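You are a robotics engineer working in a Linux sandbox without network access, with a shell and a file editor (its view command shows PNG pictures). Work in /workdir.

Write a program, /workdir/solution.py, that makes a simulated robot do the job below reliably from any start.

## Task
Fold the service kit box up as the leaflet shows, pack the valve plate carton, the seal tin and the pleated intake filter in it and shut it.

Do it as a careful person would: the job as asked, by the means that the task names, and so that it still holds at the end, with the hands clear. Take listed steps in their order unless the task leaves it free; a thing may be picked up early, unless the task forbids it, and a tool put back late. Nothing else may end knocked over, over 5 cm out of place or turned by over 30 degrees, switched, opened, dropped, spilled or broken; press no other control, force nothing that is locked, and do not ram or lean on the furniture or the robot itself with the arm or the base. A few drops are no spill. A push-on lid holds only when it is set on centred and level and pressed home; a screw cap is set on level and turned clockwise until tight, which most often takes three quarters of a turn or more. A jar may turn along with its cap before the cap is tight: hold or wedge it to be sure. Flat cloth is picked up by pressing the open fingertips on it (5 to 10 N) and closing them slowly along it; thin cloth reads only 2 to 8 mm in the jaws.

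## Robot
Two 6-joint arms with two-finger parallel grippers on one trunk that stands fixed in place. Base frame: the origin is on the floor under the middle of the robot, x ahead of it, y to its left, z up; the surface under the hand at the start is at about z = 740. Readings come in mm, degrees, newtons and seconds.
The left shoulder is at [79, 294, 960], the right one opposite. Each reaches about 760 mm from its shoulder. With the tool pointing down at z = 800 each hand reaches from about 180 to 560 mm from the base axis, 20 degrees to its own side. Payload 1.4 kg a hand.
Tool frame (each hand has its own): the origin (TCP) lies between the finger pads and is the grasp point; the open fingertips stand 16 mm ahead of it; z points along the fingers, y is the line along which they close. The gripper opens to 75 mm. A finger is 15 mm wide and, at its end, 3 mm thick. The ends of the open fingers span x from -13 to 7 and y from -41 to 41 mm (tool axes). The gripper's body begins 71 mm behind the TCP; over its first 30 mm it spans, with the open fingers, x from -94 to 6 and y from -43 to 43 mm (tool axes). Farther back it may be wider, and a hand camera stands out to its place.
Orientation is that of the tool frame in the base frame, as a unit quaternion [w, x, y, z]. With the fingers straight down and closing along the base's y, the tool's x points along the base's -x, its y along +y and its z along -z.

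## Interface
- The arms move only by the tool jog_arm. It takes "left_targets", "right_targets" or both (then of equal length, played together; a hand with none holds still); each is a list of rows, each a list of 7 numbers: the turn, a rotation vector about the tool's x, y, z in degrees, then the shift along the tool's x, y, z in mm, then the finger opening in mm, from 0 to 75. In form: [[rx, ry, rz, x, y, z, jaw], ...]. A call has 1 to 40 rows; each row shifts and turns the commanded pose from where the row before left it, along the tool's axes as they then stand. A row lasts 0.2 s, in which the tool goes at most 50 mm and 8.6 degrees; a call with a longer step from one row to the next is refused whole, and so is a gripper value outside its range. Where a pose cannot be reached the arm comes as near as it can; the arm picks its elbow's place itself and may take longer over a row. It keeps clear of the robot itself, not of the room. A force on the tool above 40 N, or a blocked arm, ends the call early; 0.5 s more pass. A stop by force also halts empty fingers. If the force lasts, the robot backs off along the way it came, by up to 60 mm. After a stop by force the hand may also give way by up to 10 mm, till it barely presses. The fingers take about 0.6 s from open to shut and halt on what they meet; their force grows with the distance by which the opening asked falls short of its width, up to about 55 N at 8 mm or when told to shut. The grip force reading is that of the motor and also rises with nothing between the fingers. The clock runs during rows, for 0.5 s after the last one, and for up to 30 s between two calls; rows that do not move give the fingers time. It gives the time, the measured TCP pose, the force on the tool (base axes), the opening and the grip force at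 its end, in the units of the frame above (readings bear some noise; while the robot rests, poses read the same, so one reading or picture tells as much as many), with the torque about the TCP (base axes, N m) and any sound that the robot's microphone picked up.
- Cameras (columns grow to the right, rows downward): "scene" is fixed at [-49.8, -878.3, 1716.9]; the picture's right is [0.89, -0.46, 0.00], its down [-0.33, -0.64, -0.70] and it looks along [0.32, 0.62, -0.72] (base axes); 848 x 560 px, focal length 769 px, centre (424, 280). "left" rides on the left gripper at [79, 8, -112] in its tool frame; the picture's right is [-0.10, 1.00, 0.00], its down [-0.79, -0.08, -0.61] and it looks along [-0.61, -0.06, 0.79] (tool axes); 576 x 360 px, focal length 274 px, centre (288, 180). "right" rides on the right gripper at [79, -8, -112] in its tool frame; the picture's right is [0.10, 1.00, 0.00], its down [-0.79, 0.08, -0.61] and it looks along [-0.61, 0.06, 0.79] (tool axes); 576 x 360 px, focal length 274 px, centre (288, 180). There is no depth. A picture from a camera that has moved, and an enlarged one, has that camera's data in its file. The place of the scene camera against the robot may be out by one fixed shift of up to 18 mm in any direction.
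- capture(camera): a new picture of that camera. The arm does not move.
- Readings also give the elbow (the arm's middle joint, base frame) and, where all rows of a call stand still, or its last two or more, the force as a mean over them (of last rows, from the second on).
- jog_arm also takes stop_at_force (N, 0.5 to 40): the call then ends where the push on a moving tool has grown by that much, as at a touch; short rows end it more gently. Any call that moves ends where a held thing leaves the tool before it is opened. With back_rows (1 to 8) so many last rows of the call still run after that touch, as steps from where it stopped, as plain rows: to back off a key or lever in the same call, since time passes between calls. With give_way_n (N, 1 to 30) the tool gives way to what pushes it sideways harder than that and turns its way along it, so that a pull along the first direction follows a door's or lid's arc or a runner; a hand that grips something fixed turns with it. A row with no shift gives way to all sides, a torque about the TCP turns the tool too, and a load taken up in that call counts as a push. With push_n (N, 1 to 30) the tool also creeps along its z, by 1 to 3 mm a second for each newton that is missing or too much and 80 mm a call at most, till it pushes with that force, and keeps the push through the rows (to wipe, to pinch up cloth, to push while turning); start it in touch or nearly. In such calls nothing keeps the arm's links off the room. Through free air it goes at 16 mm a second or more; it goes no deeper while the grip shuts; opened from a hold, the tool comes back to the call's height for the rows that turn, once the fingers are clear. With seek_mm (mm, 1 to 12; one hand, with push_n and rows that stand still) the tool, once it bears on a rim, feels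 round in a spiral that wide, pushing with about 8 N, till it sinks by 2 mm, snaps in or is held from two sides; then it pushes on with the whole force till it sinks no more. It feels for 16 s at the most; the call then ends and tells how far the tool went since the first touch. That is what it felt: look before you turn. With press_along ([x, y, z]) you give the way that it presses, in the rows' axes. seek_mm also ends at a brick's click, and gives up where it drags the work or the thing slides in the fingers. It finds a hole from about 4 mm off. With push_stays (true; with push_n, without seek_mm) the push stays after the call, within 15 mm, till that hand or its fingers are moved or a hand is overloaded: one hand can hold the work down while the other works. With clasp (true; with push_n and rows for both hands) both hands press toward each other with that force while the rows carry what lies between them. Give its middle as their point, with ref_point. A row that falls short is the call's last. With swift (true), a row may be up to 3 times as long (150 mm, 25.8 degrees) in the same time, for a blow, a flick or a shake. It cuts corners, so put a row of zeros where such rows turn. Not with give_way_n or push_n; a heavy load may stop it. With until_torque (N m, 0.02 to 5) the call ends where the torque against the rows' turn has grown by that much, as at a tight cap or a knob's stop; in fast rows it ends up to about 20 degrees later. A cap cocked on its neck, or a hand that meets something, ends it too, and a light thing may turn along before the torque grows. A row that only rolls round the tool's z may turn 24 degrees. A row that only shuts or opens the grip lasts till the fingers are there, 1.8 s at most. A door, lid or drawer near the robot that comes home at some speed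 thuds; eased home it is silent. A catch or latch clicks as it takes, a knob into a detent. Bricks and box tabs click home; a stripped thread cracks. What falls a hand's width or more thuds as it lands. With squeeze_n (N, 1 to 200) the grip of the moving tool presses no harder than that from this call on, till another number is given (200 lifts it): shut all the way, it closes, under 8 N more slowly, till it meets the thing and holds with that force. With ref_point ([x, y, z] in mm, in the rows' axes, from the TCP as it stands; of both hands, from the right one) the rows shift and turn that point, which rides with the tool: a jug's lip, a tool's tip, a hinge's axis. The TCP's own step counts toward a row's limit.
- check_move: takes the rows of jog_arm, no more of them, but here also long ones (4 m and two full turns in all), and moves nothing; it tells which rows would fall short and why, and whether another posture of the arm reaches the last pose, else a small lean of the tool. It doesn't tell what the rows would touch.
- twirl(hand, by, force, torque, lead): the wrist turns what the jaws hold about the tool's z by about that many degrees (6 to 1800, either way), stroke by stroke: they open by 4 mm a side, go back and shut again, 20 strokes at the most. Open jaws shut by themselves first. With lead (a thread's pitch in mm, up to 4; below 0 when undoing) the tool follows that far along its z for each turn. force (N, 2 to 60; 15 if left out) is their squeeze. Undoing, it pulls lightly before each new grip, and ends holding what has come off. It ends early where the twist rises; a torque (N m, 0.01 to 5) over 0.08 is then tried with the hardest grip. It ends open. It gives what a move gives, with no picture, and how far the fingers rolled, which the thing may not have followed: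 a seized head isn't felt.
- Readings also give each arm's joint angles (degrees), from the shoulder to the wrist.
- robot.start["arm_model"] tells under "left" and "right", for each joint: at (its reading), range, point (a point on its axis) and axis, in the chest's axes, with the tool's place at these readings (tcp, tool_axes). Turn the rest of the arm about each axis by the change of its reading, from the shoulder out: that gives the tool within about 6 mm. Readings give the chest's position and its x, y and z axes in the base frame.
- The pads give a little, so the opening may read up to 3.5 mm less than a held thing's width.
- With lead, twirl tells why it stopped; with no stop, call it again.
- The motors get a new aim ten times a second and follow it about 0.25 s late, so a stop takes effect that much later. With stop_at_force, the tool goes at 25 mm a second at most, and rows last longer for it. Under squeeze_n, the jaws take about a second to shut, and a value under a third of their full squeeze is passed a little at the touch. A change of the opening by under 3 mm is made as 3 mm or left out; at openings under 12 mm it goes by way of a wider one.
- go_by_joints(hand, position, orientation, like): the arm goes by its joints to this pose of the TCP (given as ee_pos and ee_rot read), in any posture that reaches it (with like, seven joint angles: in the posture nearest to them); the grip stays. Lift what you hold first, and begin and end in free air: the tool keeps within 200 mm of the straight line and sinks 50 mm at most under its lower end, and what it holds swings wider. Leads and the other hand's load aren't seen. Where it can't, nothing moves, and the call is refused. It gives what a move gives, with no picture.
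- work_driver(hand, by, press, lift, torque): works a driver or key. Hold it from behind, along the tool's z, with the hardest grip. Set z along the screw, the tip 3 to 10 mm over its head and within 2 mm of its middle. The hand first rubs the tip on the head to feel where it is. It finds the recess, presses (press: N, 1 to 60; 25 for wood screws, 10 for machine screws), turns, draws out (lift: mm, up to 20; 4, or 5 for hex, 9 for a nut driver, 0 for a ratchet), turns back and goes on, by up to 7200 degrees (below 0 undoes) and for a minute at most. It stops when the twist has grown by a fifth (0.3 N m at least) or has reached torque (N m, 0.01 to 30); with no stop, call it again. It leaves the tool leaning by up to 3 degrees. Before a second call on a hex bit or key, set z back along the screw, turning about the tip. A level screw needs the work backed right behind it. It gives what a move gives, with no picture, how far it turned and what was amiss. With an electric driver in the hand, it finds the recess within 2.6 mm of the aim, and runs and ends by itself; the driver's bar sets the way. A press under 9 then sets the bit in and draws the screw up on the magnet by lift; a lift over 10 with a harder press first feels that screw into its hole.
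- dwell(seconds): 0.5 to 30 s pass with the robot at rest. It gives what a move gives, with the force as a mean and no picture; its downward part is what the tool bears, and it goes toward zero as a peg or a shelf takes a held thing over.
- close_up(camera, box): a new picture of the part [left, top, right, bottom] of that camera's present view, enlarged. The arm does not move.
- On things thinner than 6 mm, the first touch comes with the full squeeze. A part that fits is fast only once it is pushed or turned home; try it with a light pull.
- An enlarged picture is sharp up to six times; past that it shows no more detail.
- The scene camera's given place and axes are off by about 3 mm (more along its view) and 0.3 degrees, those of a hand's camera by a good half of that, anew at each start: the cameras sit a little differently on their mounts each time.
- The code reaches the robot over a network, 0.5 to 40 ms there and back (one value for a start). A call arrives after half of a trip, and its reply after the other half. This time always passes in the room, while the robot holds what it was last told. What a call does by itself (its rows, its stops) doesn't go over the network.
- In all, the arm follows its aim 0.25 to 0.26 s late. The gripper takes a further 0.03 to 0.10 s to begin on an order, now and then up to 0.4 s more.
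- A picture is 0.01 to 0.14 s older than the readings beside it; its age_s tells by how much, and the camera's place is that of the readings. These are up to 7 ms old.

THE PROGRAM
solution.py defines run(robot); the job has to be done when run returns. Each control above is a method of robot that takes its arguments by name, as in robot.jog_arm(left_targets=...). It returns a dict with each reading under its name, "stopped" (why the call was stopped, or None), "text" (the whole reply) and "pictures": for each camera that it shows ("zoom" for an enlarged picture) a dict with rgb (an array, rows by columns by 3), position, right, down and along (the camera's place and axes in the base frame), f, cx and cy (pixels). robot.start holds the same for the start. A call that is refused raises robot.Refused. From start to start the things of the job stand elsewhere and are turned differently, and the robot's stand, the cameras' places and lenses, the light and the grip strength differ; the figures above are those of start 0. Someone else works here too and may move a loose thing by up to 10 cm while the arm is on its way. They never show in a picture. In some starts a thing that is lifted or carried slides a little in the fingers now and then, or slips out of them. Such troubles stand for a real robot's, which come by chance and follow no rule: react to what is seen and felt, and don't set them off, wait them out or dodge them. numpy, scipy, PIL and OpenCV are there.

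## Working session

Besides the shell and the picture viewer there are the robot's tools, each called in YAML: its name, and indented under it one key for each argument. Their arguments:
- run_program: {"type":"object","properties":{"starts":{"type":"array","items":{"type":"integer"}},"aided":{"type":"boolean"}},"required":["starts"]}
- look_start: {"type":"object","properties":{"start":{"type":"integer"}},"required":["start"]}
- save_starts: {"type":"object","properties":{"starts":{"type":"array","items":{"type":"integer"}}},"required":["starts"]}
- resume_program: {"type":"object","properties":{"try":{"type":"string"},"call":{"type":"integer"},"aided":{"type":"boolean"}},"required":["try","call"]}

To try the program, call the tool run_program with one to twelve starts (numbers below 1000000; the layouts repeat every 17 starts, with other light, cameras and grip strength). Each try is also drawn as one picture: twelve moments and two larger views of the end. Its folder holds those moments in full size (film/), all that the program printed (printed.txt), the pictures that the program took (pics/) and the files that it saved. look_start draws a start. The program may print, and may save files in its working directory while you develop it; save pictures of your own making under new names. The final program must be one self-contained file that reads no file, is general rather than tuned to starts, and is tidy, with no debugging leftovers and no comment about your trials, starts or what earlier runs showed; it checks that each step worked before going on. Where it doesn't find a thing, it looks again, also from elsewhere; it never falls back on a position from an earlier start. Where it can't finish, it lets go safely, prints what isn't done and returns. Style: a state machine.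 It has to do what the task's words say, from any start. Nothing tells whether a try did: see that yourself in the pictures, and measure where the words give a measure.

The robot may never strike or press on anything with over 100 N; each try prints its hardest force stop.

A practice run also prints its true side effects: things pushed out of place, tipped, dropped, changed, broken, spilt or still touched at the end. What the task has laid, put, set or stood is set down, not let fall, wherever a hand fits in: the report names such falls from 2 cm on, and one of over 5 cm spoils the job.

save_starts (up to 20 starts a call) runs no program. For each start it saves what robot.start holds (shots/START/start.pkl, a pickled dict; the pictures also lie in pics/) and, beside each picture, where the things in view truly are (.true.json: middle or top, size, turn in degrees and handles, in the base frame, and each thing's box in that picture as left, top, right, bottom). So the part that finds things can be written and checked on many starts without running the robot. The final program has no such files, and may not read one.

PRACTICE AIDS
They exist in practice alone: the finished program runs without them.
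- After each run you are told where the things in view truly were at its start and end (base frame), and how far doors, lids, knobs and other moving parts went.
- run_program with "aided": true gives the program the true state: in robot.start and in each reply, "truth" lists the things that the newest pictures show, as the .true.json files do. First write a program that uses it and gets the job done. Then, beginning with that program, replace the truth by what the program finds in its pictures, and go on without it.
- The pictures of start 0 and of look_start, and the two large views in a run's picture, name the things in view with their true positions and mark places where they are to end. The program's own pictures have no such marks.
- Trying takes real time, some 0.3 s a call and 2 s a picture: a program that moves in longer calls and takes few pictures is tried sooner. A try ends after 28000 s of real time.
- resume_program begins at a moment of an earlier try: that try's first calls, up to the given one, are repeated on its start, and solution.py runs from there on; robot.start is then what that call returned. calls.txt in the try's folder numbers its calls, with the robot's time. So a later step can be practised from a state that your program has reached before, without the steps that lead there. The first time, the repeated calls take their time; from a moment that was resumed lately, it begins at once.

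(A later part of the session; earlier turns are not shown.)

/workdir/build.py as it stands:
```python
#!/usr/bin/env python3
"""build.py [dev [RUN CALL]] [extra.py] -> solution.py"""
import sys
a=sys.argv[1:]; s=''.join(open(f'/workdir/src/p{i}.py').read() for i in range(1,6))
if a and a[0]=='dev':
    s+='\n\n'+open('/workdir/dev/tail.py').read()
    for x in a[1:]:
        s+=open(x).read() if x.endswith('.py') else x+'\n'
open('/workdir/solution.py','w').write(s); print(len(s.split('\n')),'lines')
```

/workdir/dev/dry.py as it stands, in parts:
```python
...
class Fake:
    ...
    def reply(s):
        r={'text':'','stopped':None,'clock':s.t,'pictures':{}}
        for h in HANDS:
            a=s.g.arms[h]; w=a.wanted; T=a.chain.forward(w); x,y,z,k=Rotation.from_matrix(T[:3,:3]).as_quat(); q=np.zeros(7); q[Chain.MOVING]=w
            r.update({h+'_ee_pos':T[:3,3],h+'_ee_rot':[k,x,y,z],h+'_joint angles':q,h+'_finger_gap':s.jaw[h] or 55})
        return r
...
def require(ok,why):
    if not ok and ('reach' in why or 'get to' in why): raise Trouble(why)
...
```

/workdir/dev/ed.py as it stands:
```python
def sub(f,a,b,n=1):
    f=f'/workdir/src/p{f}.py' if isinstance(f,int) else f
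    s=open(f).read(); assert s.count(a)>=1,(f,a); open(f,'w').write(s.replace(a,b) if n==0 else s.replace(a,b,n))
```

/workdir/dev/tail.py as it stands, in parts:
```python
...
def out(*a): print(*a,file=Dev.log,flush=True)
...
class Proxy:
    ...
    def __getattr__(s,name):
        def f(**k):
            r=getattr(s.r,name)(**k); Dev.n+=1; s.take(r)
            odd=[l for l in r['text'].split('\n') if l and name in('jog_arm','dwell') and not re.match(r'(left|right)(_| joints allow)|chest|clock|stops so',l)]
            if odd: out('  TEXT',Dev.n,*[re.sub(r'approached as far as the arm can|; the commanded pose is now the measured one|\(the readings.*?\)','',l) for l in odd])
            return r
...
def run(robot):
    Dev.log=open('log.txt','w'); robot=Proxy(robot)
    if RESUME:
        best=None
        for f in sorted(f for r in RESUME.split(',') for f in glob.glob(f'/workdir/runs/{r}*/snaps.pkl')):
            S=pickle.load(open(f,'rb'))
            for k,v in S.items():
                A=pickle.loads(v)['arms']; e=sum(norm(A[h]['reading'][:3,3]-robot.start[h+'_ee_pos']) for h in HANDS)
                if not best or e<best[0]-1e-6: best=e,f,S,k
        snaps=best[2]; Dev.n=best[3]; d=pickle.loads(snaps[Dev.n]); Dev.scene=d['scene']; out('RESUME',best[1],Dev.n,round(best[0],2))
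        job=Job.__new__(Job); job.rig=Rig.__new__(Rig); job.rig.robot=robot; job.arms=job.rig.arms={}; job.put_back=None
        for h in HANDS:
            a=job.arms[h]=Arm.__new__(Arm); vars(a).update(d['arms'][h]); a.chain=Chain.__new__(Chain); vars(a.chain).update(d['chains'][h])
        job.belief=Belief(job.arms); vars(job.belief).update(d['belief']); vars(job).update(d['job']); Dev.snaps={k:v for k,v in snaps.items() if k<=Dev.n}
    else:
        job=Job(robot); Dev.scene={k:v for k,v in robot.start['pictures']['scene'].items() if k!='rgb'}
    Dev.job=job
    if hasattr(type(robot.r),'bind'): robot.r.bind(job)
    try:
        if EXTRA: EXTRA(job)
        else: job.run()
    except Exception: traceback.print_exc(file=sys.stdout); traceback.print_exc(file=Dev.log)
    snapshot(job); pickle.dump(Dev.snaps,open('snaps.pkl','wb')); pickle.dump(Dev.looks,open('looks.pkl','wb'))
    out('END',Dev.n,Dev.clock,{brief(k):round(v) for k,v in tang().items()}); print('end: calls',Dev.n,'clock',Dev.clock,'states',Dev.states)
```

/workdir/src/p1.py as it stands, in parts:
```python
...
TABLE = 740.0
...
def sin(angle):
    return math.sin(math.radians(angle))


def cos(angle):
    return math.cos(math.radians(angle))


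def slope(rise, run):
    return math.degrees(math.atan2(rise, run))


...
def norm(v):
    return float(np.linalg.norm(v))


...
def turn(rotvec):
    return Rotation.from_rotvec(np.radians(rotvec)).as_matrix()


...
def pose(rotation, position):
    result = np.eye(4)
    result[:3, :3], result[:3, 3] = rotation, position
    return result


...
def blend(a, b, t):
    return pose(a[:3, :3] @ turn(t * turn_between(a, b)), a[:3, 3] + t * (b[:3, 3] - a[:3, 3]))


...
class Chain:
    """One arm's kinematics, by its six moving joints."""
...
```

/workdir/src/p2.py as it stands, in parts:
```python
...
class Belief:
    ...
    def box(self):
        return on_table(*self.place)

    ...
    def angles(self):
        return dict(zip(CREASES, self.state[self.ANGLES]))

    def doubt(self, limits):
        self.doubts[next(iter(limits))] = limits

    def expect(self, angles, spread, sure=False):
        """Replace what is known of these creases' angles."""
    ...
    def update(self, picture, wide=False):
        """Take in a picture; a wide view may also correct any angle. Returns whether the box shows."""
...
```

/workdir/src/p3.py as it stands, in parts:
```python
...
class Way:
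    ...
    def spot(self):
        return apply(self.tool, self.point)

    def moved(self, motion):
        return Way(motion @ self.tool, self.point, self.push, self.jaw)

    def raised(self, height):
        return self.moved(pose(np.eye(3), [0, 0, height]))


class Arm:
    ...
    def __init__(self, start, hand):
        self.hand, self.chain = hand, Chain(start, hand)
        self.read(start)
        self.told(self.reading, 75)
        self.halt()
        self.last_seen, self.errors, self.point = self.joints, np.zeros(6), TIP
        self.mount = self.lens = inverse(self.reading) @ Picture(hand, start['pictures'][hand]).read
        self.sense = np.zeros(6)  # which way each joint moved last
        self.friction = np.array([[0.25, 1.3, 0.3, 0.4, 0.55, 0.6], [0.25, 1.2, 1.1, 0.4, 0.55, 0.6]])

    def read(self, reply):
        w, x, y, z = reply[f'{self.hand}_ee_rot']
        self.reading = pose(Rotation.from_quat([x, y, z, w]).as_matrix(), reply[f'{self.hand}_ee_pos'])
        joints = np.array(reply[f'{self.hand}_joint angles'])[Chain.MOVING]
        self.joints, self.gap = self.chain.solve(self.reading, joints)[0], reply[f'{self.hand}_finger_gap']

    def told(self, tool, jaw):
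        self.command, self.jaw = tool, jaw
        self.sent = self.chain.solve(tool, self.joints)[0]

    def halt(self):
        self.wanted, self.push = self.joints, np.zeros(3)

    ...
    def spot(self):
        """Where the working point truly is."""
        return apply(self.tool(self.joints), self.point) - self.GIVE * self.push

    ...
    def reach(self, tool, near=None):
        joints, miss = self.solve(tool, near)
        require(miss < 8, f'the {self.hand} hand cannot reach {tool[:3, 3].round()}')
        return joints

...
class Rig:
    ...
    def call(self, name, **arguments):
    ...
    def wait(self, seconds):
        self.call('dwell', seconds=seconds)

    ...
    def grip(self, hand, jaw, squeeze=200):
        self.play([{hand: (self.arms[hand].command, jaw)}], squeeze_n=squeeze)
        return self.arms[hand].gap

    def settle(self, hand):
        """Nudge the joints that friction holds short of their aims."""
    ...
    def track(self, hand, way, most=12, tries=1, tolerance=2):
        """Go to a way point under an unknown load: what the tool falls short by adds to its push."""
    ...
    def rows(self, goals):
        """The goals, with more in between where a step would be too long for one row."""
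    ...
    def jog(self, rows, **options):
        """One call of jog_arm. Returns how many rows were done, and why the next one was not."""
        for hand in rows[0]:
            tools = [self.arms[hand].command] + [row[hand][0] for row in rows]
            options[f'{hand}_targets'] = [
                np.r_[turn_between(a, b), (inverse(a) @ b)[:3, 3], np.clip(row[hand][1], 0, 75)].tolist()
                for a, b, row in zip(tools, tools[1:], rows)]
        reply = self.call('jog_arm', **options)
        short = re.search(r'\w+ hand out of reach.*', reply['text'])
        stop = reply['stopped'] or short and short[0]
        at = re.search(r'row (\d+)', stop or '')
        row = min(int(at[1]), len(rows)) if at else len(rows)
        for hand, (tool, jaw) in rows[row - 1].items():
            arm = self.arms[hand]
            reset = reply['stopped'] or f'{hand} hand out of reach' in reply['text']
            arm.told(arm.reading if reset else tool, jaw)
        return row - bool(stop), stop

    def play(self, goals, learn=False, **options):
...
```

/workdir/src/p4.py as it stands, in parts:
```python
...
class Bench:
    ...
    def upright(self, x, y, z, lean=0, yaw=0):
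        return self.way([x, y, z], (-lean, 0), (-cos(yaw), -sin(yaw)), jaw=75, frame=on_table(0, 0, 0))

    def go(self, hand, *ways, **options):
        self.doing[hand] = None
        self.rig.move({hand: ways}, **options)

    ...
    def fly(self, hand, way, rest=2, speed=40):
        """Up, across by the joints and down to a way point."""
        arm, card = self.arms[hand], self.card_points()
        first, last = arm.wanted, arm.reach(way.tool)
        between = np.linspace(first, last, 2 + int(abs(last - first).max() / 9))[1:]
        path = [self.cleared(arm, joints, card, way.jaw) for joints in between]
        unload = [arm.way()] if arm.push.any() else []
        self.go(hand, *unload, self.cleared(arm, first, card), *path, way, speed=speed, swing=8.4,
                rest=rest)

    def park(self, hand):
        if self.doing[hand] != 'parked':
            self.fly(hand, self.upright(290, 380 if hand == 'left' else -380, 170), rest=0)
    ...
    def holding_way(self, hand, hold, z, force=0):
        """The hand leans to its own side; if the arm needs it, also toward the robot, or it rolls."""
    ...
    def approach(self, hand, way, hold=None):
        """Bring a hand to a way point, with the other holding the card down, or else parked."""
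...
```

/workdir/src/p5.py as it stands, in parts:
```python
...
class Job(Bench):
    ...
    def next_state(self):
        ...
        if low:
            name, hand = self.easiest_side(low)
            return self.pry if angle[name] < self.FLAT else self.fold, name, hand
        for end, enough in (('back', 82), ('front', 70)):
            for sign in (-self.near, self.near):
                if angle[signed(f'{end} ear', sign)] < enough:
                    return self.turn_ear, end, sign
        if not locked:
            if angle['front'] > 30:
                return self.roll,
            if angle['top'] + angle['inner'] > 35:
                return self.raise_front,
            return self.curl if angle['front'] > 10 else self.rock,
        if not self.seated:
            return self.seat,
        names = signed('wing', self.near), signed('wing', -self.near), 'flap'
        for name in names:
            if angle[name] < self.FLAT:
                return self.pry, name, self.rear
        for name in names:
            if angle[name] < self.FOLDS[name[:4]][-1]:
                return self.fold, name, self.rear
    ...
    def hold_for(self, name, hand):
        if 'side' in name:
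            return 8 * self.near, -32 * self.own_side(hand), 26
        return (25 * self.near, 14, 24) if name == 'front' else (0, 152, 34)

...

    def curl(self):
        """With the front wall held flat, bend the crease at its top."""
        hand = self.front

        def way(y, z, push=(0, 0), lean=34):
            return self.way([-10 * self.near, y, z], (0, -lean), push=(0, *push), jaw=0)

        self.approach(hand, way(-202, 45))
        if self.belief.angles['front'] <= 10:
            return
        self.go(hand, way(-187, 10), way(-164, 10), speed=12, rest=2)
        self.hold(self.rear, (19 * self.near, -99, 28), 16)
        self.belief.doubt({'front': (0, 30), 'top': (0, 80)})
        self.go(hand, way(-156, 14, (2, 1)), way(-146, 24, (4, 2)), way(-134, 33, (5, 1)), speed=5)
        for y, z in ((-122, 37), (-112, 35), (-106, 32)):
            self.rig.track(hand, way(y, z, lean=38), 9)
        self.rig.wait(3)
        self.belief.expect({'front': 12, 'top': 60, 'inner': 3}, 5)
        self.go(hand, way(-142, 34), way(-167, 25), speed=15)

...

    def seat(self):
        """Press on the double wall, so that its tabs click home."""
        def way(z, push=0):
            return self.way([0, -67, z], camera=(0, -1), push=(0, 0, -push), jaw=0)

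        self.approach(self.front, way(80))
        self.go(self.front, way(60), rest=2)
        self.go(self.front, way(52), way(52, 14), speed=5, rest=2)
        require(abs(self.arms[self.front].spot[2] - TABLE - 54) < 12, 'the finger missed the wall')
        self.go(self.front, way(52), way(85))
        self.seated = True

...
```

```bash
cd /workdir && cp src/p5.py bak/p5_086.py && cat dev/ed.py && grep -rn "go_by_joints" --include=*.py . | grep -v "^./runs" | head -5; cat dev/dry.py | head -80
```

```text
def sub(f,a,b,n=1):
    f=f'/workdir/src/p{f}.py' if isinstance(f,int) else f
    s=open(f).read(); assert s.count(a)>=1,(f,a); open(f,'w').write(s.replace(a,b) if n==0 else s.replace(a,b,n))
# dry run of solution.py (dev build) on ideal kinematics: dry.py START [dx dy]
import sys,os,json,pickle
os.makedirs('/tmp/dry',exist_ok=True); os.chdir('/tmp/dry')
exec(open('/workdir/solution.py').read())
class Fake:
    Refused=KeyError
    def __init__(s,st):
        s.start=pickle.load(open(f'/workdir/shots/{st}/start.pkl','rb')); s.t=0; s.warn={}
        s.start['truth']=[t for f in glob.glob(f'/workdir/shots/{st}/pics/*.true.json') for t in json.load(open(f))['things']]
    def bind(s,job): s.g=job; s.T={h:a.command.copy() for h,a in job.arms.items()}; s.q={h:a.joints.copy() for h,a in job.arms.items()}; s.jaw={h:a.jaw for h,a in job.arms.items()}
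    def reply(s):
        r={'text':'','stopped':None,'clock':s.t,'pictures':{}}
        for h in HANDS:
            a=s.g.arms[h]; w=a.wanted; T=a.chain.forward(w); x,y,z,k=Rotation.from_matrix(T[:3,:3]).as_quat(); q=np.zeros(7); q[Chain.MOVING]=w
            r.update({h+'_ee_pos':T[:3,3],h+'_ee_rot':[k,x,y,z],h+'_joint angles':q,h+'_finger_gap':s.jaw[h] or 55})
        return r
    def jog_arm(s,left_targets=None,right_targets=None,**kw):
        R={h:r for h,r in zip(HANDS,(left_targets,right_targets)) if r}; worst={}
        for i in range(len(next(iter(R.values())))):
            for h,rows in R.items():
                r=rows[i]; assert norm(r[:3])<8.6 and norm(r[3:6])<50; s.T[h]=s.T[h]@pose(turn(r[:3]),r[3:6]); s.jaw[h]=r[6]; k=s.g.arms[h].chain; s.q[h],e=k.solve(s.T[h],s.q[h])
                m=np.minimum(s.q[h]-k.low,k.high-s.q[h])
                if m.min()<3: worst[h[0]+f' J{m.argmin()+1}']=1
                if s.q[h][2]<30: worst[h[0]+' J3']=min(round(s.q[h][2]),worst.get(h[0]+' J3',99))
                x,y,z=apply(s.T[h],Arm.BULK[:,:3]).T; c=np.linalg.norm(np.maximum([x-158,abs(y)-436,abs(z-848)-23],0),axis=0)-Arm.BULK[:,3]
                if c.min()<10: worst[h[0]+' plate']=min(round(c.min()),worst.get(h[0]+' plate',99))
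            d=min(norm(apply(s.T['left'],[-43.6,0,-a])-apply(s.T['right'],[-43.6,0,-b])) for a in (170,240) for b in (170,240))
            if d<165: worst['guard']=min(round(d),worst.get('guard',999))
            s.t+=.2
        s.t+=.5
        if worst:
            out('   !!',worst)
            for k,v in worst.items(): key=(LAST[0],k); s.warn[key]=min(v,s.warn.get(key,999))
        return s.reply()
    def dwell(s,seconds): s.t+=seconds; return s.reply()
    def capture(s,camera): r=s.reply(); r['pictures'][camera]=s.start['pictures'][camera]; return r
    def close_up(s,**k): return s.reply()
LAST=['']
def require(ok,why):
    if not ok and ('reach' in why or 'get to' in why): raise Trouble(why)
def upd(s,p,wide=False):
    p.joints=s.arms[p.hand].joints
    if not s.found: t=Dev.truth['service kit box']; s.state[s.PLACE]=*np.add(t['centre'][:2],OFF),t['yaw']; s.found=True
    return True
def sight(s,name):
    t=Dev.truth.get(LONG[name],dict(centre=[350,300],yaw=0)); return [(Dev.job.items.get(name,np.array([*t['centre'][:2],t['yaw']])),100)]
def nx(s,real=Job.next_state):
    st=real(s); LAST[0]=st and ' '.join(map(str,[st[0].__name__,*st[1:]])); s.bare[8:55,:]=s.bare[55:115,:]=True; SEQ.append(LAST[0]); return st
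Belief.update=upd; Picture.sightings=sight; true_mount=lambda m,p:m; Job.next_state=nx; Arm.GIVE=0; Arm.learn_friction=lambda s,b:None
OFF=[float(x) for x in sys.argv[2:4]] or [0,0]
for st in sys.argv[1].split(','):
    Dev.n=0; Dev.truth={}; Dev.shown={}; Dev.states=0; SEQ=[]; f=Fake(st); print('==',st,end=' '); run(f)
    print('  ',[x for x in SEQ if x and re.match('move|drag|pry side',x)]); print('  ',' ; '.join(f'{a}: {b} {v}' for (a,b),v in f.warn.items()))
```

```bash
cd /workdir && sed -n 150,407p src/p2.py
```

```text
    def box_guesses(self, around, angles, shift, swing):
        """The best few places (x, y, yaw) for the box within shift and swing of a place."""
        cell, half = 5, 68
        steps = np.arange(-half - shift // cell, half + shift // cell + 1) * cell
        grid = np.dstack([*np.meshgrid(around[0] + steps, around[1] + steps),
                          np.full((len(steps),) * 2, TABLE)])
        evidence = self.from_above(self.card - self.mat, grid)
        eye, frames, guesses = self.camera[:3, 3], panel_frames(angles), []
        for yaw in around[2] + np.arange(-swing, swing + 1, 4):
            shadow = np.zeros((2 * half + 1,) * 2, 'f4')
            for name, panel in PANELS.items():
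                points = apply(on_table(*around[:2], yaw) @ frames[name], at_height(panel[3], 1))
                stretch = (eye[2] - TABLE) / np.maximum(eye[2] - points[:, 2:], 30)
                cast = (eye + (points - eye) * stretch)[:, :2] - around[:2]
                cv2.fillPoly(shadow, [np.round(cast / cell + half).astype('i4')], 1)
            _, score, _, best = cv2.minMaxLoc(cv2.matchTemplate(evidence, shadow, cv2.TM_CCORR))
            guesses.append((score, *(around[:2] + steps[half + np.array(best)]), yaw))
        chosen = []
        for _, *place in sorted(guesses, reverse=True):
            if len(chosen) < 4 and all(abs(wrap(place[2] - other[2])) > 12 for other in chosen):
                chosen.append(np.array(place))
        return chosen

    def item_mask(self, name, place, grow=0, whole=True):
        """An item's silhouette at (x, y, yaw), or that of its top."""
        outline, height, _ = ITEMS[name]
        outline = np.array(outline) * (1 + grow / norm(outline[0]))
        points = np.vstack([at_height(outline, z) for z in (height * (not whole), height)])
        points = apply(inverse(self.camera) @ on_table(*place), points)
        return self.paint(np.zeros(self.shape, 'u1'), points, hull=True) > 0

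    def blobs(self, name):
        """Where on the table there are patches of an item's colour of about the right size."""
        cue = cv2.morphologyEx((self.cues[name] > 0.5).astype('u1'), cv2.MORPH_CLOSE, np.ones((5, 5)))
        _, _, stats, middles = cv2.connectedComponentsWithStats(cue)
        for area, middle in zip(stats[1:, cv2.CC_STAT_AREA], middles[1:]):
            spot = self.on_plane(middle, TABLE + ITEMS[name][1])
            if area > 20 and 130 < spot[0] < 720 and abs(spot[1]) < 660:
                if 0.05 < area / (self.item_mask(name, [*spot, 0]).sum() + 1) < 1.8:
                    yield spot

    def sightings(self, name):
        """The places (x, y, yaw) where an item shows, each with its size in pixels."""
        cue, found = self.cues[name], []
        ground = np.minimum(self.mat + self.card * (1 - cue), 1)
        thing = (1 - 2 * ground) * self.open
        # the wall of the tin mirrors the mat, and that of the filter is the colour of card
        whole = name == 'carton'
        moves = np.vstack([np.zeros(3), np.eye(3), -np.eye(3)])

        def score(place):
            return thing[self.item_mask(name, place, whole=whole)].sum()

        for spot in self.blobs(name):
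            place = max((np.array([*spot, yaw]) for yaw in range(0, 180, 15 if whole else 180)), key=score)
            for step in (8, 8, 8, 4, 4, 4, 2, 2, 2, 1, 1, 1):
                place = max(place + step * moves * [1, 1, whole], key=score)
            inside = self.item_mask(name, place, whole=whole)
            ring = self.item_mask(name, place, 12) & ~self.item_mask(name, place, 4)
            middle = self.project(apply(inverse(self.camera) @ on_table(*place), [0, 0, 10]))
            size, margin = inside.sum(), min(*middle, *(self.shape[::-1] - middle))
            if not size or margin < 0.3 * math.sqrt(size) or self.open[inside].mean() < 0.75:
                continue
            alone = (ground * self.open)[ring].sum() > 0.6 * self.open[ring].sum()
            pleats = name != 'filter' or self.amber[self.item_mask(name, place)].mean() > 0.02
            if alone and pleats and thing[inside].mean() > 0.25 and cue[inside].mean() > 0.1:
                found.append((place, size))
        return sorted(found, key=lambda sighting: -sighting[1])


def true_mount(mount, pictures):
    """Correct the camera's place on the hand by where its pictures show the fingertips."""
    equations, shifts = [], []
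    for side in (1, -1):
        corners = apply(inverse(mount), Picture.FINGER * [1, side, 1])
        match = sum(picture.finger_match(corners, side) for picture in pictures)
        x, y, z = corners.mean(0)
        equations += list(np.array([[1, 0, -x / z], [0, 1, -y / z]]) * pictures[0].focal / z)
        shifts += list(Picture.SHIFTS[match.argmax()])
    return mount @ pose(np.eye(3), -np.linalg.lstsq(equations, shifts, rcond=None)[0])


class Belief:
    """A Kalman filter over the box's place, its crease angles and the joints' reading errors.

    The state has 12 numbers for each arm (fixed errors, then those that change with the posture),
    the box's x, y and yaw, and the angles.
    """

    FIXED = np.array([1.5, 2.5, 3, 3.5, 2, 4])
    CHANGING = np.array([0.25, 0.3, 0.4, 0.6, 0.3, 0.6])
    PLACE, ANGLES = slice(24, 27), slice(27, None)
    CHAINS = [{'front': (0, 90), 'top': (0, 90), 'inner': (0, 105)}, {'back': (0, 96), 'lid': (0, 96)},
              *({name: (0, 120)} for name in CREASES[5:])]

    def __init__(self, arms):
        self.arms, self.found, self.calibrated = arms, False, set()
        self.doubts = {}  # by the first crease of a chain: the limits of angles that may be far off
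        spread = np.r_[self.FIXED, self.CHANGING, self.FIXED, self.CHANGING, 300, 300, 90,
                       np.full(len(CREASES), 0.3)]
        self.state, self.covariance = np.zeros(len(spread)), np.diag(spread ** 2)
        self.state[self.PLACE] = 400, 0, 0

    @property
    def place(self):
        return self.state[self.PLACE].copy()

    @property
    def box(self):
        return on_table(*self.place)

    @property
    def angles(self):
        return dict(zip(CREASES, self.state[self.ANGLES]))

    def doubt(self, limits):
        self.doubts[next(iter(limits))] = limits

    def expect(self, angles, spread, sure=False):
        """Replace what is known of these creases' angles."""
        for name, angle in angles.items():
            if sure:
                self.doubts.pop(name, None)
            i = self.ANGLES.start + CREASES.index(name)
            self.covariance[i] = self.covariance[:, i] = 0
            self.state[i], self.covariance[i, i] = angle, spread ** 2

    def disturb(self, shift, swing, place=None):
        """The box may have moved by about this much, from where it was or from a new place."""
        self.covariance[self.PLACE, self.PLACE] += np.diag([shift, shift, swing]) ** 2
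        if place is not None:
            self.state[self.PLACE] = *place[:2], self.place[2] + wrap(place[2] - self.place[2])

    def errors(self, hand, state):
        return state[12 * HANDS.index(hand):][:12].reshape(2, 6).sum(0)

    def camera(self, picture, state):
        arm = self.arms[picture.hand]
        return arm.chain.forward(picture.joints + self.errors(picture.hand, state)) @ arm.lens

    def view(self, picture, state):
        view = inverse(self.camera(picture, state)) @ on_table(*state[self.PLACE])
        return view, dict(zip(CREASES, state[self.ANGLES]))

    def advance(self, picture):
        """Let what may have changed since the last picture grow less certain."""
        arm = self.arms[picture.hand]
        picture.joints = arm.chain.solve(picture.read @ inverse(arm.mount), arm.joints)[0]
        moved, arm.last_seen = picture.joints - arm.last_seen, picture.joints
        kept = np.exp(-abs(moved) / 25 - norm(moved) / 60)
        i = np.arange(6) + 6 + 12 * HANDS.index(picture.hand)
        self.state[i] *= kept
        self.covariance[i] *= kept[:, None]
        self.covariance[:, i] *= kept
        self.covariance[i, i] += (1 - kept ** 2) * self.CHANGING ** 2
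        creep = np.where(self.state[self.ANGLES] > 5, 1.5, 0.4)
        self.covariance[self.ANGLES, self.ANGLES] += np.diag(creep ** 2)
        self.disturb(1, 0.3)

    def residuals(self, picture, state, panels, places, targets, normals):
        """How far the outline points are from their edges, and how that goes with the state."""
        view, angles = self.view(picture, state)
        frames = np.array([view @ frame for frame in panel_frames(angles).values()])
        points = np.einsum('nij,nj->ni', frames[panels, :3], at_height(places, 1))
        pull = np.c_[normals, -(normals * points[:, :2]).sum(1) / points[:, 2]]
        pull *= picture.focal / points[:, 2:]
        jacobian = np.zeros((len(points), len(state)))
        first, back = 12 * HANDS.index(picture.hand), inverse(view)
        for i in [*range(first, first + 6), 24, 25, 26]:
            nudged = self.view(picture, state + 0.01 * np.eye(len(state))[i])[0] @ back
            jacobian[:, i] = ((apply(nudged, points) - points) * pull).sum(1) / 0.01
        jacobian[:, first + 6:first + 12] = jacobian[:, first:first + 6]
        for i, name in enumerate(CREASES):
            _, point, axis, _ = PANELS[name]
            lever = points - apply(frames[i + 1], [*point, CARD / 2])
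            motion = np.cross(frames[i + 1, :3, :2] @ np.radians(axis), lever)
            jacobian[:, self.ANGLES.start + i] = (motion * pull).sum(1) * MOVES_WITH[panels, i]
        return ((picture.project(points) - targets) * normals).sum(1), jacobian

    def fit(self, picture, state, reaches):
        """Draw the model's outline onto the picture's edges, from this state on."""
        prior = information = np.linalg.inv(self.covariance)
        for reach in (*reaches, 6, 4, 3):
            panels, places, pixels, normals = picture.outline(*self.view(picture, state))
            if len(panels) < 10:
                break
            offsets, found = picture.edges_near(pixels, normals, reach)
            edges = [a[found] for a in (panels, places, pixels + offsets[:, None] * normals, normals)]
            scale = max(0.6, reach / 5)
            for _ in range(3):
                misses, jacobian = self.residuals(picture, state, *edges)
                weighted = jacobian.T / (1 + (misses / scale) ** 2) / (3 * scale) ** 2
                information = weighted @ jacobian + prior
                pull = weighted @ misses + prior @ (state - self.state)
                state = state - np.linalg.solve(information, pull)
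        right, wrong = picture.agreement(*self.view(picture, state))
        return Fit(state, np.linalg.inv(information), right, wrong)

    def refit(self, picture, fit, doubts):
        """Search the angles in doubt and fit again."""
        for doubt in doubts:
            state = fit.state.copy()
            self.expect(picture.best_angles(*self.view(picture, state), doubt), 6)
            for i in (self.ANGLES.start + CREASES.index(name) for name in doubt):
                state[i] = self.state[i]
            fit = self.fit(picture, state, (10,))
        return fit

    def update(self, picture, wide=False):
        """Take in a picture; a wide view may also correct any angle. Returns whether the box shows."""
        self.advance(picture)
        picture.camera = self.camera(picture, self.state)
        before, best = (self.state.copy(), self.covariance.copy()), None
        for start in self.starting_points(picture):
            fit = self.refit(picture, self.fit(picture, *start), self.doubts.values())
            self.state = before[0].copy()
            if not best or fit.merit > best.merit + 10:
                best = fit
            if best.sure and self.found:
                break
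        if wide and self.found and not best.sure and best.right.sum() > 40:
            wrong = dict(zip(PANELS, best.wrong))
            best = self.refit(picture, best, [c for c in self.CHAINS if sum(map(wrong.get, c)) > 4])
        if not best.sure or not self.found and best.right.sum() < 80:
            self.state, self.covariance = before
            return False
        self.state, self.covariance, self.found = best.state, best.covariance, True
        right = dict(zip(PANELS, best.right))
        self.doubts = {first: doubt for first, doubt in self.doubts.items()
                       if sum(right[name] for name in carried_by(first)) < 8}
        self.calibrated.add(picture.hand)
        self.arms[picture.hand].errors = self.errors(picture.hand, self.state)
        picture.camera = self.camera(picture, self.state)
        return True

    def starting_points(self, picture):
        """States to fit from: the expected one, then those with the box where a search finds it."""
        if self.found:
            yield self.state.copy(), (10,)
            yield self.state.copy(), (30, 18, 10)
        window = (140, 32) if self.found else (300, 180)
        guesses = picture.box_guesses(self.place, self.angles, *window)
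        if picture.hand in self.calibrated:
            self.disturb(60, 20)
        for guess in guesses:
            state = self.state.copy()
            state[self.PLACE] = guess
            yield state, (30, 18, 10)


class Fit:
    """A state fitted to a picture, with the outline points for and against it by panel."""

    def __init__(self, state, covariance, right, wrong):
        self.state, self.covariance, self.right, self.wrong = state, covariance, right, wrong
        self.merit = right.sum() - 2 * wrong.sum()
        self.sure = right.sum() >= 25 and wrong.sum() < 0.15 * right.sum()
```

```bash
cd /workdir && cat > /tmp/e1.py <<'EOF'
exec(open('dev/ed.py').read())
s=open('src/p5.py').read()
a=s.index('    def curl(self):'); b=s.index('    def seat(self):')
new='''    def hook(self):
        """With the strip on top of the front wall held flat, bend the inner wall up."""
        hand = self.front

        def way(y, z, push=(0, 0)):
            return self.way([-10 * self.near, y, z], (0, -48), push=(0, *push), jaw=0)

        self.approach(hand, way(-202, 45))
        if self.belief.angles['front'] <= 10:
            return
        self.go(hand, way(-187, 10), way(-164, 10), speed=12, rest=2)
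        self.hold(self.rear, (19 * self.near, -121, 22), 14)
        self.belief.doubt({'front': (0, 30), 'inner': (0, 80)})
        self.go(hand, way(-160, 13, (2, 3)), way(-152, 19, (4, 3.5)), way(-143, 25, (5, 2.5)),
                way(-134, 28, (5.5, 1)), speed=5)
        self.rig.track(hand, way(-133, 28), 8, tries=2)
        self.rig.wait(1)
        self.belief.expect({'front': 11, 'top': 3, 'inner': 38}, 4)
        self.go(hand, way(-150, 29), way(-172, 25), speed=15)

    def curl(self):
        """With the front wall held flat, fold the inner wall over onto it."""
        hand = self.front

        def way(top, force=0, out=0):
            angle, along = top + 68, 24 + top / 10
            strip, wall = (np.array([-cos(a), sin(a)]) for a in (top, angle))
            normal = np.array([-wall[1], wall[0]])
            y, z = (-119.6, 1.5) + 7 * strip + along * wall + (5 + out) * normal
            return self.way([-10 * self.near, y, z], (0, -44), push=(0, *(-force * normal)), jaw=0)

        hold = 19 * self.near, -88, 34
        self.approach(hand, way(0, out=45).raised(35), hold)
        self.go(hand, way(-20, out=14), speed=15, rest=2)
        self.belief.doubt({'front': (0, 30), 'top': (0, 80), 'inner': (20, 70)})
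        for top in (0, 15, 30, 45, 60, 75):
            self.go(hand, way(top, 6.5), speed=5, rest=1)
        self.go(self.rear, self.holding_way(self.rear, hold, 3))
        self.go(self.rear, self.holding_way(self.rear, (19 * self.near, -60, 34), 30), speed=8)
        for top in (90, 100, 110):
            self.go(hand, way(top, 7), speed=5, rest=1)
        self.rig.wait(3)
        self.belief.expect({'front': 9, 'top': 56, 'inner': 42}, 5)
        self.go(hand, way(70), way(35), way(20, out=20), speed=12)

    def roll(self):
        """One fingertip raises the front wall, the other turns the inner wall down over the ears."""
        hand, arm = self.front, self.arms[self.front]

        def lift(front, force=0, out=0):
            wall, normal = np.array([[-cos(front), sin(front)], [-sin(front), -cos(front)]])
            y, z = (-71.6, 1.5) + np.interp(front, [10, 85], [45, 37]) * wall + (4 + out) * normal
            return self.way([8 * self.near, y, max(z, 4)], (0, -36 - front / 12),
                            push=(0, *(-force * normal)), jaw=75, finger=(0, -1))

        def way(tip, other, push=(0, 0)):
            run, rise = np.subtract(tip, other)
            return self.way([8 * self.near, *tip], (0, -slope(rise, run)), push=(0, *push),
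                            jaw=math.hypot(run, rise), finger=(0, 1))

        def middle(y, z, jaw, push=0):
            return self.way([8 * self.near, y, z], (0, -3), push=(0, 0, -push), jaw=jaw)

        def before(front, y, z=0):
            return lift(front).moved(pose(np.eye(3), self.belief.box[:3, :3] @ [0, -y, z]))

        self.approach(hand, before(10, 55, 66), self.hold_for('front', hand))
        first = self.belief.angles['front']
        self.go(hand, before(first, 50, 18), before(first, 22), speed=15, rest=2)
        self.rig.settle(hand)
        self.belief.doubt({'front': (0, 90), 'top': (15, 75), 'inner': (20, 75)})
        self.go(hand, before(first, 6), lift(first + 5, 2), speed=5)
        for front in np.arange(first + 15, 80, 15):
            self.go(hand, lift(front, 4), speed=5)
        self.go(hand, lift(84, 4), speed=5)
        self.go(hand, way((-36, 68), (-79, 38), (3, -1)), speed=5)
        self.go(hand, way((-34, 56), (-78, 37), (1, -4)), speed=5)
        for push in range(6, 20, 3):
            self.go(hand, way((-35, 41), (-77, 34), (0, -push)), speed=5, rest=1, squeeze_n=20)
            if arm.spot[2] < TABLE + 47:
                break
        self.go(hand, way((-44, 30), (-77, 28), (0, -8)), speed=5)
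        self.go(hand, middle(-61, 20, 29, 8), middle(-61, 7, 28, 9), speed=4, rest=1)
        require(arm.spot[2] < TABLE + 24, 'the inner wall does not go down')
        self.go(hand, middle(-63, 7, 27))
        self.rig.grip(hand, 0, 30)
        self.rig.grip(hand, 0)
        self.go(hand, middle(-69, 8, 0), rest=2)
        require(5 < arm.gap < 12, 'the tabs are not in their slots')
        self.rig.grip(hand, 36)
        self.go(hand, middle(-69, 90, 36))
        walls = 'front', 'top', 'inner', 'side+', 'side-', 'front ear+', 'front ear-'
        self.belief.expect(dict.fromkeys(walls, 90), 2, sure=True)
        self.seated = False

'''
open('src/p5.py','w').write(s[:a]+new+s[b:])
sub(5,'''            if angle['front'] > 30:
                return self.roll,
            if angle['top'] + angle['inner'] > 35:
                return self.raise_front,
            return self.curl if angle['front'] > 10 else self.rock,
''','''            hooked = angle['top'] + angle['inner']
            if hooked > 70 or angle['front'] > 30:
                return self.roll,
            return self.curl if hooked > 22 else self.hook if angle['front'] > 10 else self.rock,
''')
# command bookkeeping
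sub(3,'''        self.told(self.reading, 75)
        self.halt()
''','''        self.told(self.reading, 75)
        self.halt()
        self.lost = False  # after a stop, the robot's command is known only roughly
''')
sub(3,'''        for hand, (tool, jaw) in rows[row - 1].items():
            arm = self.arms[hand]
            reset = reply['stopped'] or f'{hand} hand out of reach' in reply['text']
            arm.told(arm.reading if reset else tool, jaw)
        return row - bool(stop), stop
''','''        for hand, arm in self.arms.items():
            tool, jaw = rows[row - 1].get(hand, (arm.command, arm.jaw))
            if reply['stopped'] and (hand in rows[0] or hand in stop):
                tool, arm.lost = arm.reading, True
            elif short := re.search(f'{hand} hand out of reach.*?short by ([0-9.]+)', reply['text']):
                last = rows[row - 2][hand][0] if row > 1 else arm.command
                part = float(short[1]) / (norm((tool - last)[:3, 3]) + 0.1)
                tool, arm.lost = blend(tool, last, min(part, 1)), True
            arm.told(tool, jaw)
        return row - bool(stop), stop

    def anchor(self, hand):
        """In free air: give the command outright if it is not known."""
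        arm = self.arms[hand]
        if arm.lost:
            like = np.zeros(7)
            like[Chain.MOVING] = arm.sent
            turned = np.roll(Rotation.from_matrix(arm.command[:3, :3]).as_quat(), 1)
            with contextlib.suppress(Trouble):
                self.call('go_by_joints', hand=hand, position=arm.command[:3, 3].tolist(),
                          orientation=turned.tolist(), like=like.tolist())
                arm.lost = False
''')
sub(4,'''                rest=rest)

    def park''','''                rest=rest)
        self.rig.anchor(hand)

    def park''')
sub('dev/tail.py',"name in('jog_arm','dwell')","name in('jog_arm','dwell','go_by_joints')")
sub('dev/tail.py',"vars(a).update(d['arms'][h]);","a.lost=False; vars(a).update(d['arms'][h]);")
EOF
python /tmp/e1.py && sed -n 1,60p src/p1.py | grep -n "MOVING" ; grep -n "MOVING" src/p1.py; cat > /tmp/x1.py <<'EOF'
def EXTRA(job):
    a=job.arms['left']
    def show(t): out(t,'lag',np.round(a.sent-a.joints,1),'lost',a.lost)
    job.fly('left',job.upright(300,330,150)); show('fly')
    a.told(pose(turn([0,0,2]),[10,-10,5])@a.command,a.jaw); job.fly('left',job.upright(310,350,170)); show('wrong')
    a.lost=True
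    try: job.rig.anchor('left')
    except Exception as e: out('ERR',e)
    show('anchored')
    job.fly('left',job.upright(300,330,150)); show('fly')
    job.doing['left']=None
    job.run()
EOF
python build.py dev && python dev/dry.py 0,11 | cut -c1-400 && W=170 awk '/hook/{on=1} /seat/{on=0} on' /tmp/dry/log.txt | grep -v look | cut -c1-130 | head -70
```

```text
108:    MOVING = [0, 1, 3, 4, 5, 6]
112:        self.zero = np.array(model['at'])[self.MOVING]
113:        self.points = np.array(model['point'])[self.MOVING] + chest
114:        self.axes = np.array([unit(model['axis'][i]) for i in self.MOVING])
115:        self.low, self.high = np.array(model['range'])[self.MOVING].T
1800 lines
== 0 end: calls 457 clock 703.2000000000168 states 28
   ['move_aside filter', 'pry side- right', 'drag side- right', 'pry side+ right']
   fold wing+ right: r plate 8 ; shut: r J4 1
== 11 end: calls 473 clock 741.2000000000224 states 29
   ['move_aside tin', 'move_aside filter', 'pry side+ right', 'drag side+ right', 'pry side- left']
   fold wing- left: l plate 8 ; shut: l J4 1
== 193 t=324 hook
 194 hook:1497 r[10,-202,45] e[0,0,0] g55 |
 196 hook:1500 r[10,-164,10] e[0,0,0] g55 |
 197 hold:1014 l[-19,-121,75] e[0,0,0] g55 |
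 199 hold:1015 l[-19,-121,24] e[0,0,0] g55 |
 200 hold:1017 l[-19,-121,3] e[0,0,0] f[0,-1,-6] g55 |
 201 hold:1018 l[-19,-121,3] e[0,0,0] f[0,-2,-14] g55 |
 202 hook:1503 r[10,-134,28] e[0,0,0] f[0,6,1] g55 |
 203 hook:1505 r[10,-133,28] e[0,0,0] f[0,6,1] g55 |
 204 hook:1506 wait |
 205 hook:1508 r[10,-172,25] e[0,0,0] g55 |
== 205 t=344 curl
 206 park:975 l[-96,355,170] e[0,0,0] g75 |
 207 curl:1522 r[10,-182,40] e[0,0,0] g55 |
 208 hold:1014 l[-19,-88,75] e[0,0,0] g55 |
 210 hold:1015 l[-19,-88,24] e[0,0,0] g55 |
 211 hold:1017 l[-19,-88,3] e[0,0,0] f[0,-1,-6] g55 |
 212 hold:1018 l[-19,-88,3] e[0,0,0] f[0,-5,-20] g55 |
 213 curl:1522 r[10,-182,40] e[0,0,0] g55 |
 215 curl:1523 r[10,-155,3] e[0,0,0] g55 |
 216 curl:1526 r[10,-140,22] e[0,0,0] f[0,6,2] g55 |
 217 curl:1526 r[10,-134,28] e[0,0,0] f[0,6,1] g55 |
 218 curl:1526 r[10,-127,32] e[0,0,0] f[0,6,-1] g55 |
 219 curl:1526 r[10,-118,35] e[0,0,0] f[0,6,-3] g55 |
 220 curl:1526 r[10,-109,34] e[0,0,0] f[0,5,-4] g55 |
 221 curl:1526 r[10,-99,31] e[0,0,0] f[0,4,-5] g55 |
 222 curl:1527 l[-19,-88,3] e[0,0,0] g55 |
 223 curl:1528 l[-19,-60,30] e[0,0,0] g55 |
 224 curl:1530 r[10,-91,26] e[0,0,0] f[0,3,-6] g55 |
 225 curl:1530 r[10,-86,20] e[0,0,0] f[0,1,-7] g55 |
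 226 curl:1530 r[10,-82,14] e[0,0,0] f[0,0,-7] g55 |
 227 curl:1531 wait |
 228 curl:1533 r[10,-152,29] e[0,0,0] g55 |
== 228 t=382 roll
 229 park:975 l[-96,355,170] e[0,0,0] g75 |
 230 roll:1556 r[-8,-172,71] e[0,0,0] g75 |
 231 hold:1014 l[-25,14,75] e[0,0,0] g55 |
 233 hold:1015 l[-25,14,24] e[0,0,0] g55 |
 234 hold:1017 l[-25,14,3] e[0,0,0] f[0,-1,-6] g55 |
 235 hold:1018 l[-25,14,3] e[0,0,0] f[0,-3,-20] g55 |
 236 roll:1556 r[-8,-172,71] e[0,0,0] g75 |
 238 roll:1558 r[-8,-139,5] e[0,0,0] g75 |
 239 roll:1561 r[-8,-116,8] e[0,0,0] f[0,0,2] g75 |
 240 roll:1563 r[-8,-113,16] e[0,0,0] f[0,2,4] g75 |
 241 roll:1563 r[-8,-107,25] e[0,0,0] f[0,3,3] g75 |
 242 roll:1563 r[-8,-99,32] e[0,0,0] f[0,3,2] g75 |
 243 roll:1563 r[-8,-89,36] e[0,0,0] f[0,4,1] g75 |
 244 roll:1564 r[-8,-79,38] e[0,0,0] f[0,4,0] g75 |
 245 roll:1565 r[-8,-36,68] e[0,0,0] f[0,3,-1] g52 |
 246 roll:1566 r[-8,-34,56] e[0,0,0] f[0,1,-4] g48 |
 247 roll:1568 r[-8,-35,41] e[0,0,0] f[0,0,-6] g43 |
 248 roll:1571 r[-8,-44,30] e[0,0,0] f[0,0,-8] g33 |
 249 roll:1572 r[-8,-61,7] e[0,0,0] f[0,0,-9] g28 |
 250 roll:1574 r[-8,-63,7] e[0,0,0] g27 |
 251 roll:1575 grip r[-8,-63,7] e[0,0,0] g55 |
 252 roll:1576 grip r[-8,-63,7] e[0,0,0] g55 |
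 253 roll:1577 r[-8,-69,8] e[0,0,0] g55 |
 254 roll:1579 grip r[-8,-69,8] e[0,0,0] g36 |
 255 roll:1580 r[-8,-69,90] e[0,0,0] g36 |
```

```bash
cd /workdir && cat > /tmp/e2.py <<'EOF'
exec(open('dev/ed.py').read())
sub(5,'''        def way(top, force=0, out=0):
            angle, along = top + 68, 24 + top / 10
            strip, wall = (np.array([-cos(a), sin(a)]) for a in (top, angle))
            normal = np.array([-wall[1], wall[0]])
            y, z = (-119.6, 1.5) + 7 * strip + along * wall + (5 + out) * normal
            return self.way([-10 * self.near, y, z], (0, -44), push=(0, *(-force * normal)), jaw=0)

        hold = 19 * self.near, -88, 34
        self.approach(hand, way(0, out=45).raised(35), hold)
        self.go(hand, way(-20, out=14), speed=15, rest=2)
''','''        def at(y, z, push=(0, 0)):
            return self.way([-10 * self.near, y, z], (0, -44), push=(0, *push), jaw=0)

        def way(top, force=0, out=0):
            strip, wall = (np.array([-cos(a), sin(a)]) for a in (top, top + 68))
            normal = np.array([-wall[1], wall[0]])
            spot = (-119.6, 1.5) + 7 * strip + (26 + top / 12) * wall + (5 + out) * normal
            return at(*spot, -force * normal)

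        hold = 19 * self.near, -88, 34
        self.approach(hand, at(-195, 50), hold)
        self.go(hand, at(-185, 16), at(-160, 16), speed=12, rest=2)
''')
EOF
python /tmp/e2.py && python build.py dev "RESUME='083'" "STOP=lambda j,name: Dev.states>5" "Job.recover=lambda s: (out('TROUBLE',Dev.n,sys.exc_info()[1]), setattr(Dev,'states',9))" /tmp/x1.py
```

```text
1817 lines
```

resume_program:
  try: "083_start11"
  call: 219
  aided: true

```text
start 11: the program ran to its end; ended at 463 s after 41 calls; force stops 0; side effects: none; picture: runs/087_start11/film.png
truly, at the start (base frame, mm): service kit box middle [397.0, -147.0, 741.0], turned -31.0 degrees; valve plate carton middle [313.0, -492.0, 749.0], turned -112.0 degrees; service kit box inside top [398.0, -145.0, 743.0], turned -31.0 degrees; seal tin middle [488.0, 253.0, 750.0], turned -161.0 degrees; pleated intake filter middle [261.0, 148.0, 751.0], turned -36.0 degrees; service kit box front wall middle [348.0, -229.0, 741.0], turned to -0.0 degrees (shut 90.0, open 0.0); service kit box wall top middle [334.0, -253.0, 741.0], turned to -0.0 degrees (shut 90.0, open 0.0); service kit box inner wall middle [321.0, -276.0, 741.0], turned to 0.0 degrees (shut 90.0, open 0.0); service kit box left lid wing middle [408.0, 67.0, 741.0], turned to 0.0 degrees (shut 90.0, open 0.0); service kit box left back ear middle [351.0, -8.0, 741.0], turned to 0.0 degrees (shut 90.0, open 0.0); service kit box right front ear middle [442.0, -287.0, 741.0], turned to -0.0 degrees (shut 90.0, open 0.0); service kit box left front ear middle [253.0, -174.0, 741.0], turned to -0.0 degrees (shut 90.0, open 0.0); service kit box right side middle [492.0, -203.0, 741.0], turned to 0.0 degrees (shut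 90.0, open 0.0); service kit box left side middle [302.0, -90.0, 741.0], turned to 0.0 degrees (shut 90.0, open 0.0); service kit box lid middle [493.0, 13.0, 741.0], turned to 0.0 degrees (shut 90.0, open 0.0); service kit box back wall middle [446.0, -64.0, 741.0], turned to -0.0 degrees (shut 90.0, open 0.0)
truly, at the end (base frame, mm): service kit box middle [379.0, 30.0, 742.0], turned 3.0 degrees; valve plate carton middle [313.0, -492.0, 749.0], turned -112.0 degrees; service kit box inside top [379.0, 32.0, 743.0], turned 3.0 degrees; seal tin middle [557.0, 281.0, 750.0], turned -121.0 degrees; pleated intake filter middle [442.0, 382.0, 751.0], turned -36.0 degrees; service kit box lid flap middle [365.0, 302.0, 742.0], turned to 0.1 degrees (shut 90.0, open 0.0); service kit box left lid wing middle [269.0, 214.0, 742.0], turned to 0.2 degrees (shut 90.0, open 0.0); service kit box lid middle [369.0, 216.0, 741.0], turned to 0.3 degrees (shut 90.0, open 0.0); service kit box right lid wing middle [469.0, 225.0, 742.0], turned to 0.3 degrees (shut 90.0, open 0.0); service kit box inner wall middle [387.0, -111.0, 770.0], turned to 35.7 degrees (shut 90.0, open 0.0); service kit box left back ear middle [313.0, 95.0, 769.0], turned to 89.4 degrees (shut 90.0, open 0.0); service kit box back wall middle [374.0, 126.0, 742.0], turned to -0.5 degrees (shut 90.0, open 0.0); service kit box wall top middle [386.0, -92.0, 752.0], turned to 0.1 degrees (shut 90.0, open 0.0); service kit box right back ear middle [439.0, 102.0, 770.0], turned to 89.8 degrees (shut 90.0, open 0.0); service kit box left front ear middle [322.0, -47.0, 769.0], turned to 79.2 degrees (shut 90.0, open 0.0); service kit box front wall middle [385.0, -65.0, 746.0], turned to 11.4 degrees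 (shut 90.0, open 0.0)
truly, parts that move: service kit box front wall turns from 90 (shut) to 0 (open) degrees: -0 at the start, -0 to 18.2 on the way, 11.4 at the end; service kit box wall top turns from 90 (shut) to 0 (open) degrees: -0 at the start, -0 to 7.7 on the way, 0.1 at the end; service kit box inner wall turns from 90 (shut) to 0 (open) degrees: 0 at the start, 0 to 69.7 on the way, 35.7 at the end; service kit box left lid wing turns from 90 (shut) to 0 (open) degrees: 0 at the start, 0 to 0.2 on the way, 0.2 at the end; service kit box left back ear turns from 90 (shut) to 0 (open) degrees: 0 at the start, 0 to 89.5 on the way, 89.4 at the end; service kit box right front ear turns from 90 (shut) to 0 (open) degrees: -0 at the start, -0 to 78.4 on the way, 78.4 at the end; service kit box left front ear turns from 90 (shut) to 0 (open) degrees: -0 at the start, -0 to 79.4 on the way, 79.2 at the end; service kit box right side turns from 90 (shut) to 0 (open) degrees: 0 at the start, 0 to 81.2 on the way, 81.2 at the end
curl failed: the box is not to be seen
end: calls 260 clock 462.6 states 10
```

```bash
cd /workdir && cut -c1-200 runs/087_start11/log.txt; ls runs/087_start11/pics | tail -5
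```

```text
RESUME /workdir/runs/083_start11/snaps.pkl 219 0.67
 220 run:1797 l[-77,305,152] e[-5,1,2] g75 | front=18 side+=81 side-=82 fe+=78 fe-=79 be+=90 be-=90 box=380,30,742,3 carton=313,-492,749,0 tin=557,281,750,0 filter=442,382,751,0
fly lag [ 0.3  1.3  0.3 -0.9  0.7  0.7] lost False
 221 run:1797 l[-61,325,166] e[1,2,-4] g75 |
wrong lag [-0.4  0.8 -1.6  1.7  0.5  1.5] lost False
anchored lag [-0.4  0.4 -0.7  0.6  0.5  0.7] lost False
 223 run:1797 l[-73,307,152] e[-1,2,2] g75 |
fly lag [ 0.6 -0.8  0.4 -0.7  0.5  0.8] lost False
== 223 t=400 hook
 224 park:975 l[-83,356,174] e[-2,1,4] g75 |
 225 hook:1497 r[8,-203,44] e[-2,-1,-1] g0 |
  look 226 r 137/0 box6,-1,-0
 227 hook:1500 r[13,-166,12] e[3,-2,2] g0 |
 228 hold:1014 l[-21,-126,77] e[-2,-5,2] g0 |
  look 229 l 74/0 box5,-1,-0
 230 hold:1015 l[-18,-124,29] e[1,-3,5] g0 |
 234 hold:1017 l[-18,-124,5] e[1,-3,2] f[0,-1,-6] g0 | front=6 top=8 inner=9 box=380,30,749,3
 235 hold:1018 l[-19,-124,3] e[0,-3,0] f[0,-2,-14] g0 |
 236 hook:1503 r[12,-136,27] e[2,-2,-1] f[0,5,1] g0 | top=5 inner=61
 237 hook:1505 r[12,-133,28] e[2,0,-0] f[0,7,1] g0 | inner=65
 238 hook:1505 r[12,-132,28] e[2,1,-0] f[0,8,0] g0 | inner=68
 239 hook:1506 wait |
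 240 hook:1508 r[14,-171,27] e[4,1,2] g0 | top=0 inner=36
== 240 t=426 curl
 241 park:975 l[-79,354,170] e[0,-2,-0] g75 | front=12 box=379,30,742,3
 242 curl:1524 r[7,-194,52] e[-3,1,2] g0 |
 243 hold:1014 l[-22,-86,72] e[-3,2,-3] g0 |
  look 244 l 69/0 box6,-1,-0 front=12(12) inner=37(36)
 245 hold:1015 l[-21,-87,24] e[-2,1,0] g0 |
 248 hold:1017 l[-21,-89,4] e[-2,-1,1] f[0,-1,-6] g0 | front=5 box=379,30,747,3
 249 hold:1018 l[-22,-87,2] e[-3,1,-1] f[0,-5,-20] g0 |
 250 curl:1524 r[10,-194,50] e[1,1,0] g0 |
  look 251 r FAILED 21/99 box6,-1,-0 front=12(5)
 252 curl:1524 r[13,-195,140] e[3,0,-0] g0 |
  look 253 r 80/0 box6,-3,-1
 254 curl:1524 r[10,-193,49] e[0,2,-1] g0 |
  look 255 r FAILED 40/38 box6,-3,-1
 256 curl:1524 r[10,-194,142] e[0,1,2] g0 |
  look 257 r FAILED 77/22 box6,-3,-1
TROUBLE 257 the box is not to be seen
== 257 t=452 curl
 258 park:975 l[-83,357,171] e[-2,0,1] g75 | front=11 box=379,30,742,3
 259 withdraw:1174 r[10,-194,142] e[1,1,2] g12 |
 260 park:975 r[-108,-402,172] e[4,1,2] g75 |
END 260 462.6 {'front': 11, 'top': 0, 'inner': 36, 'back': 0, 'lid': 0, 'flap': 0, 'side+': 81, 'side-': 82, 'fe+': 78, 'fe-': 79, 'be+': 90, 'be-': 89, 'wing+': 0, 'wing-': 0}
295_right.png
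297_right.json
297_right.png
299_right.json
299_right.png
```

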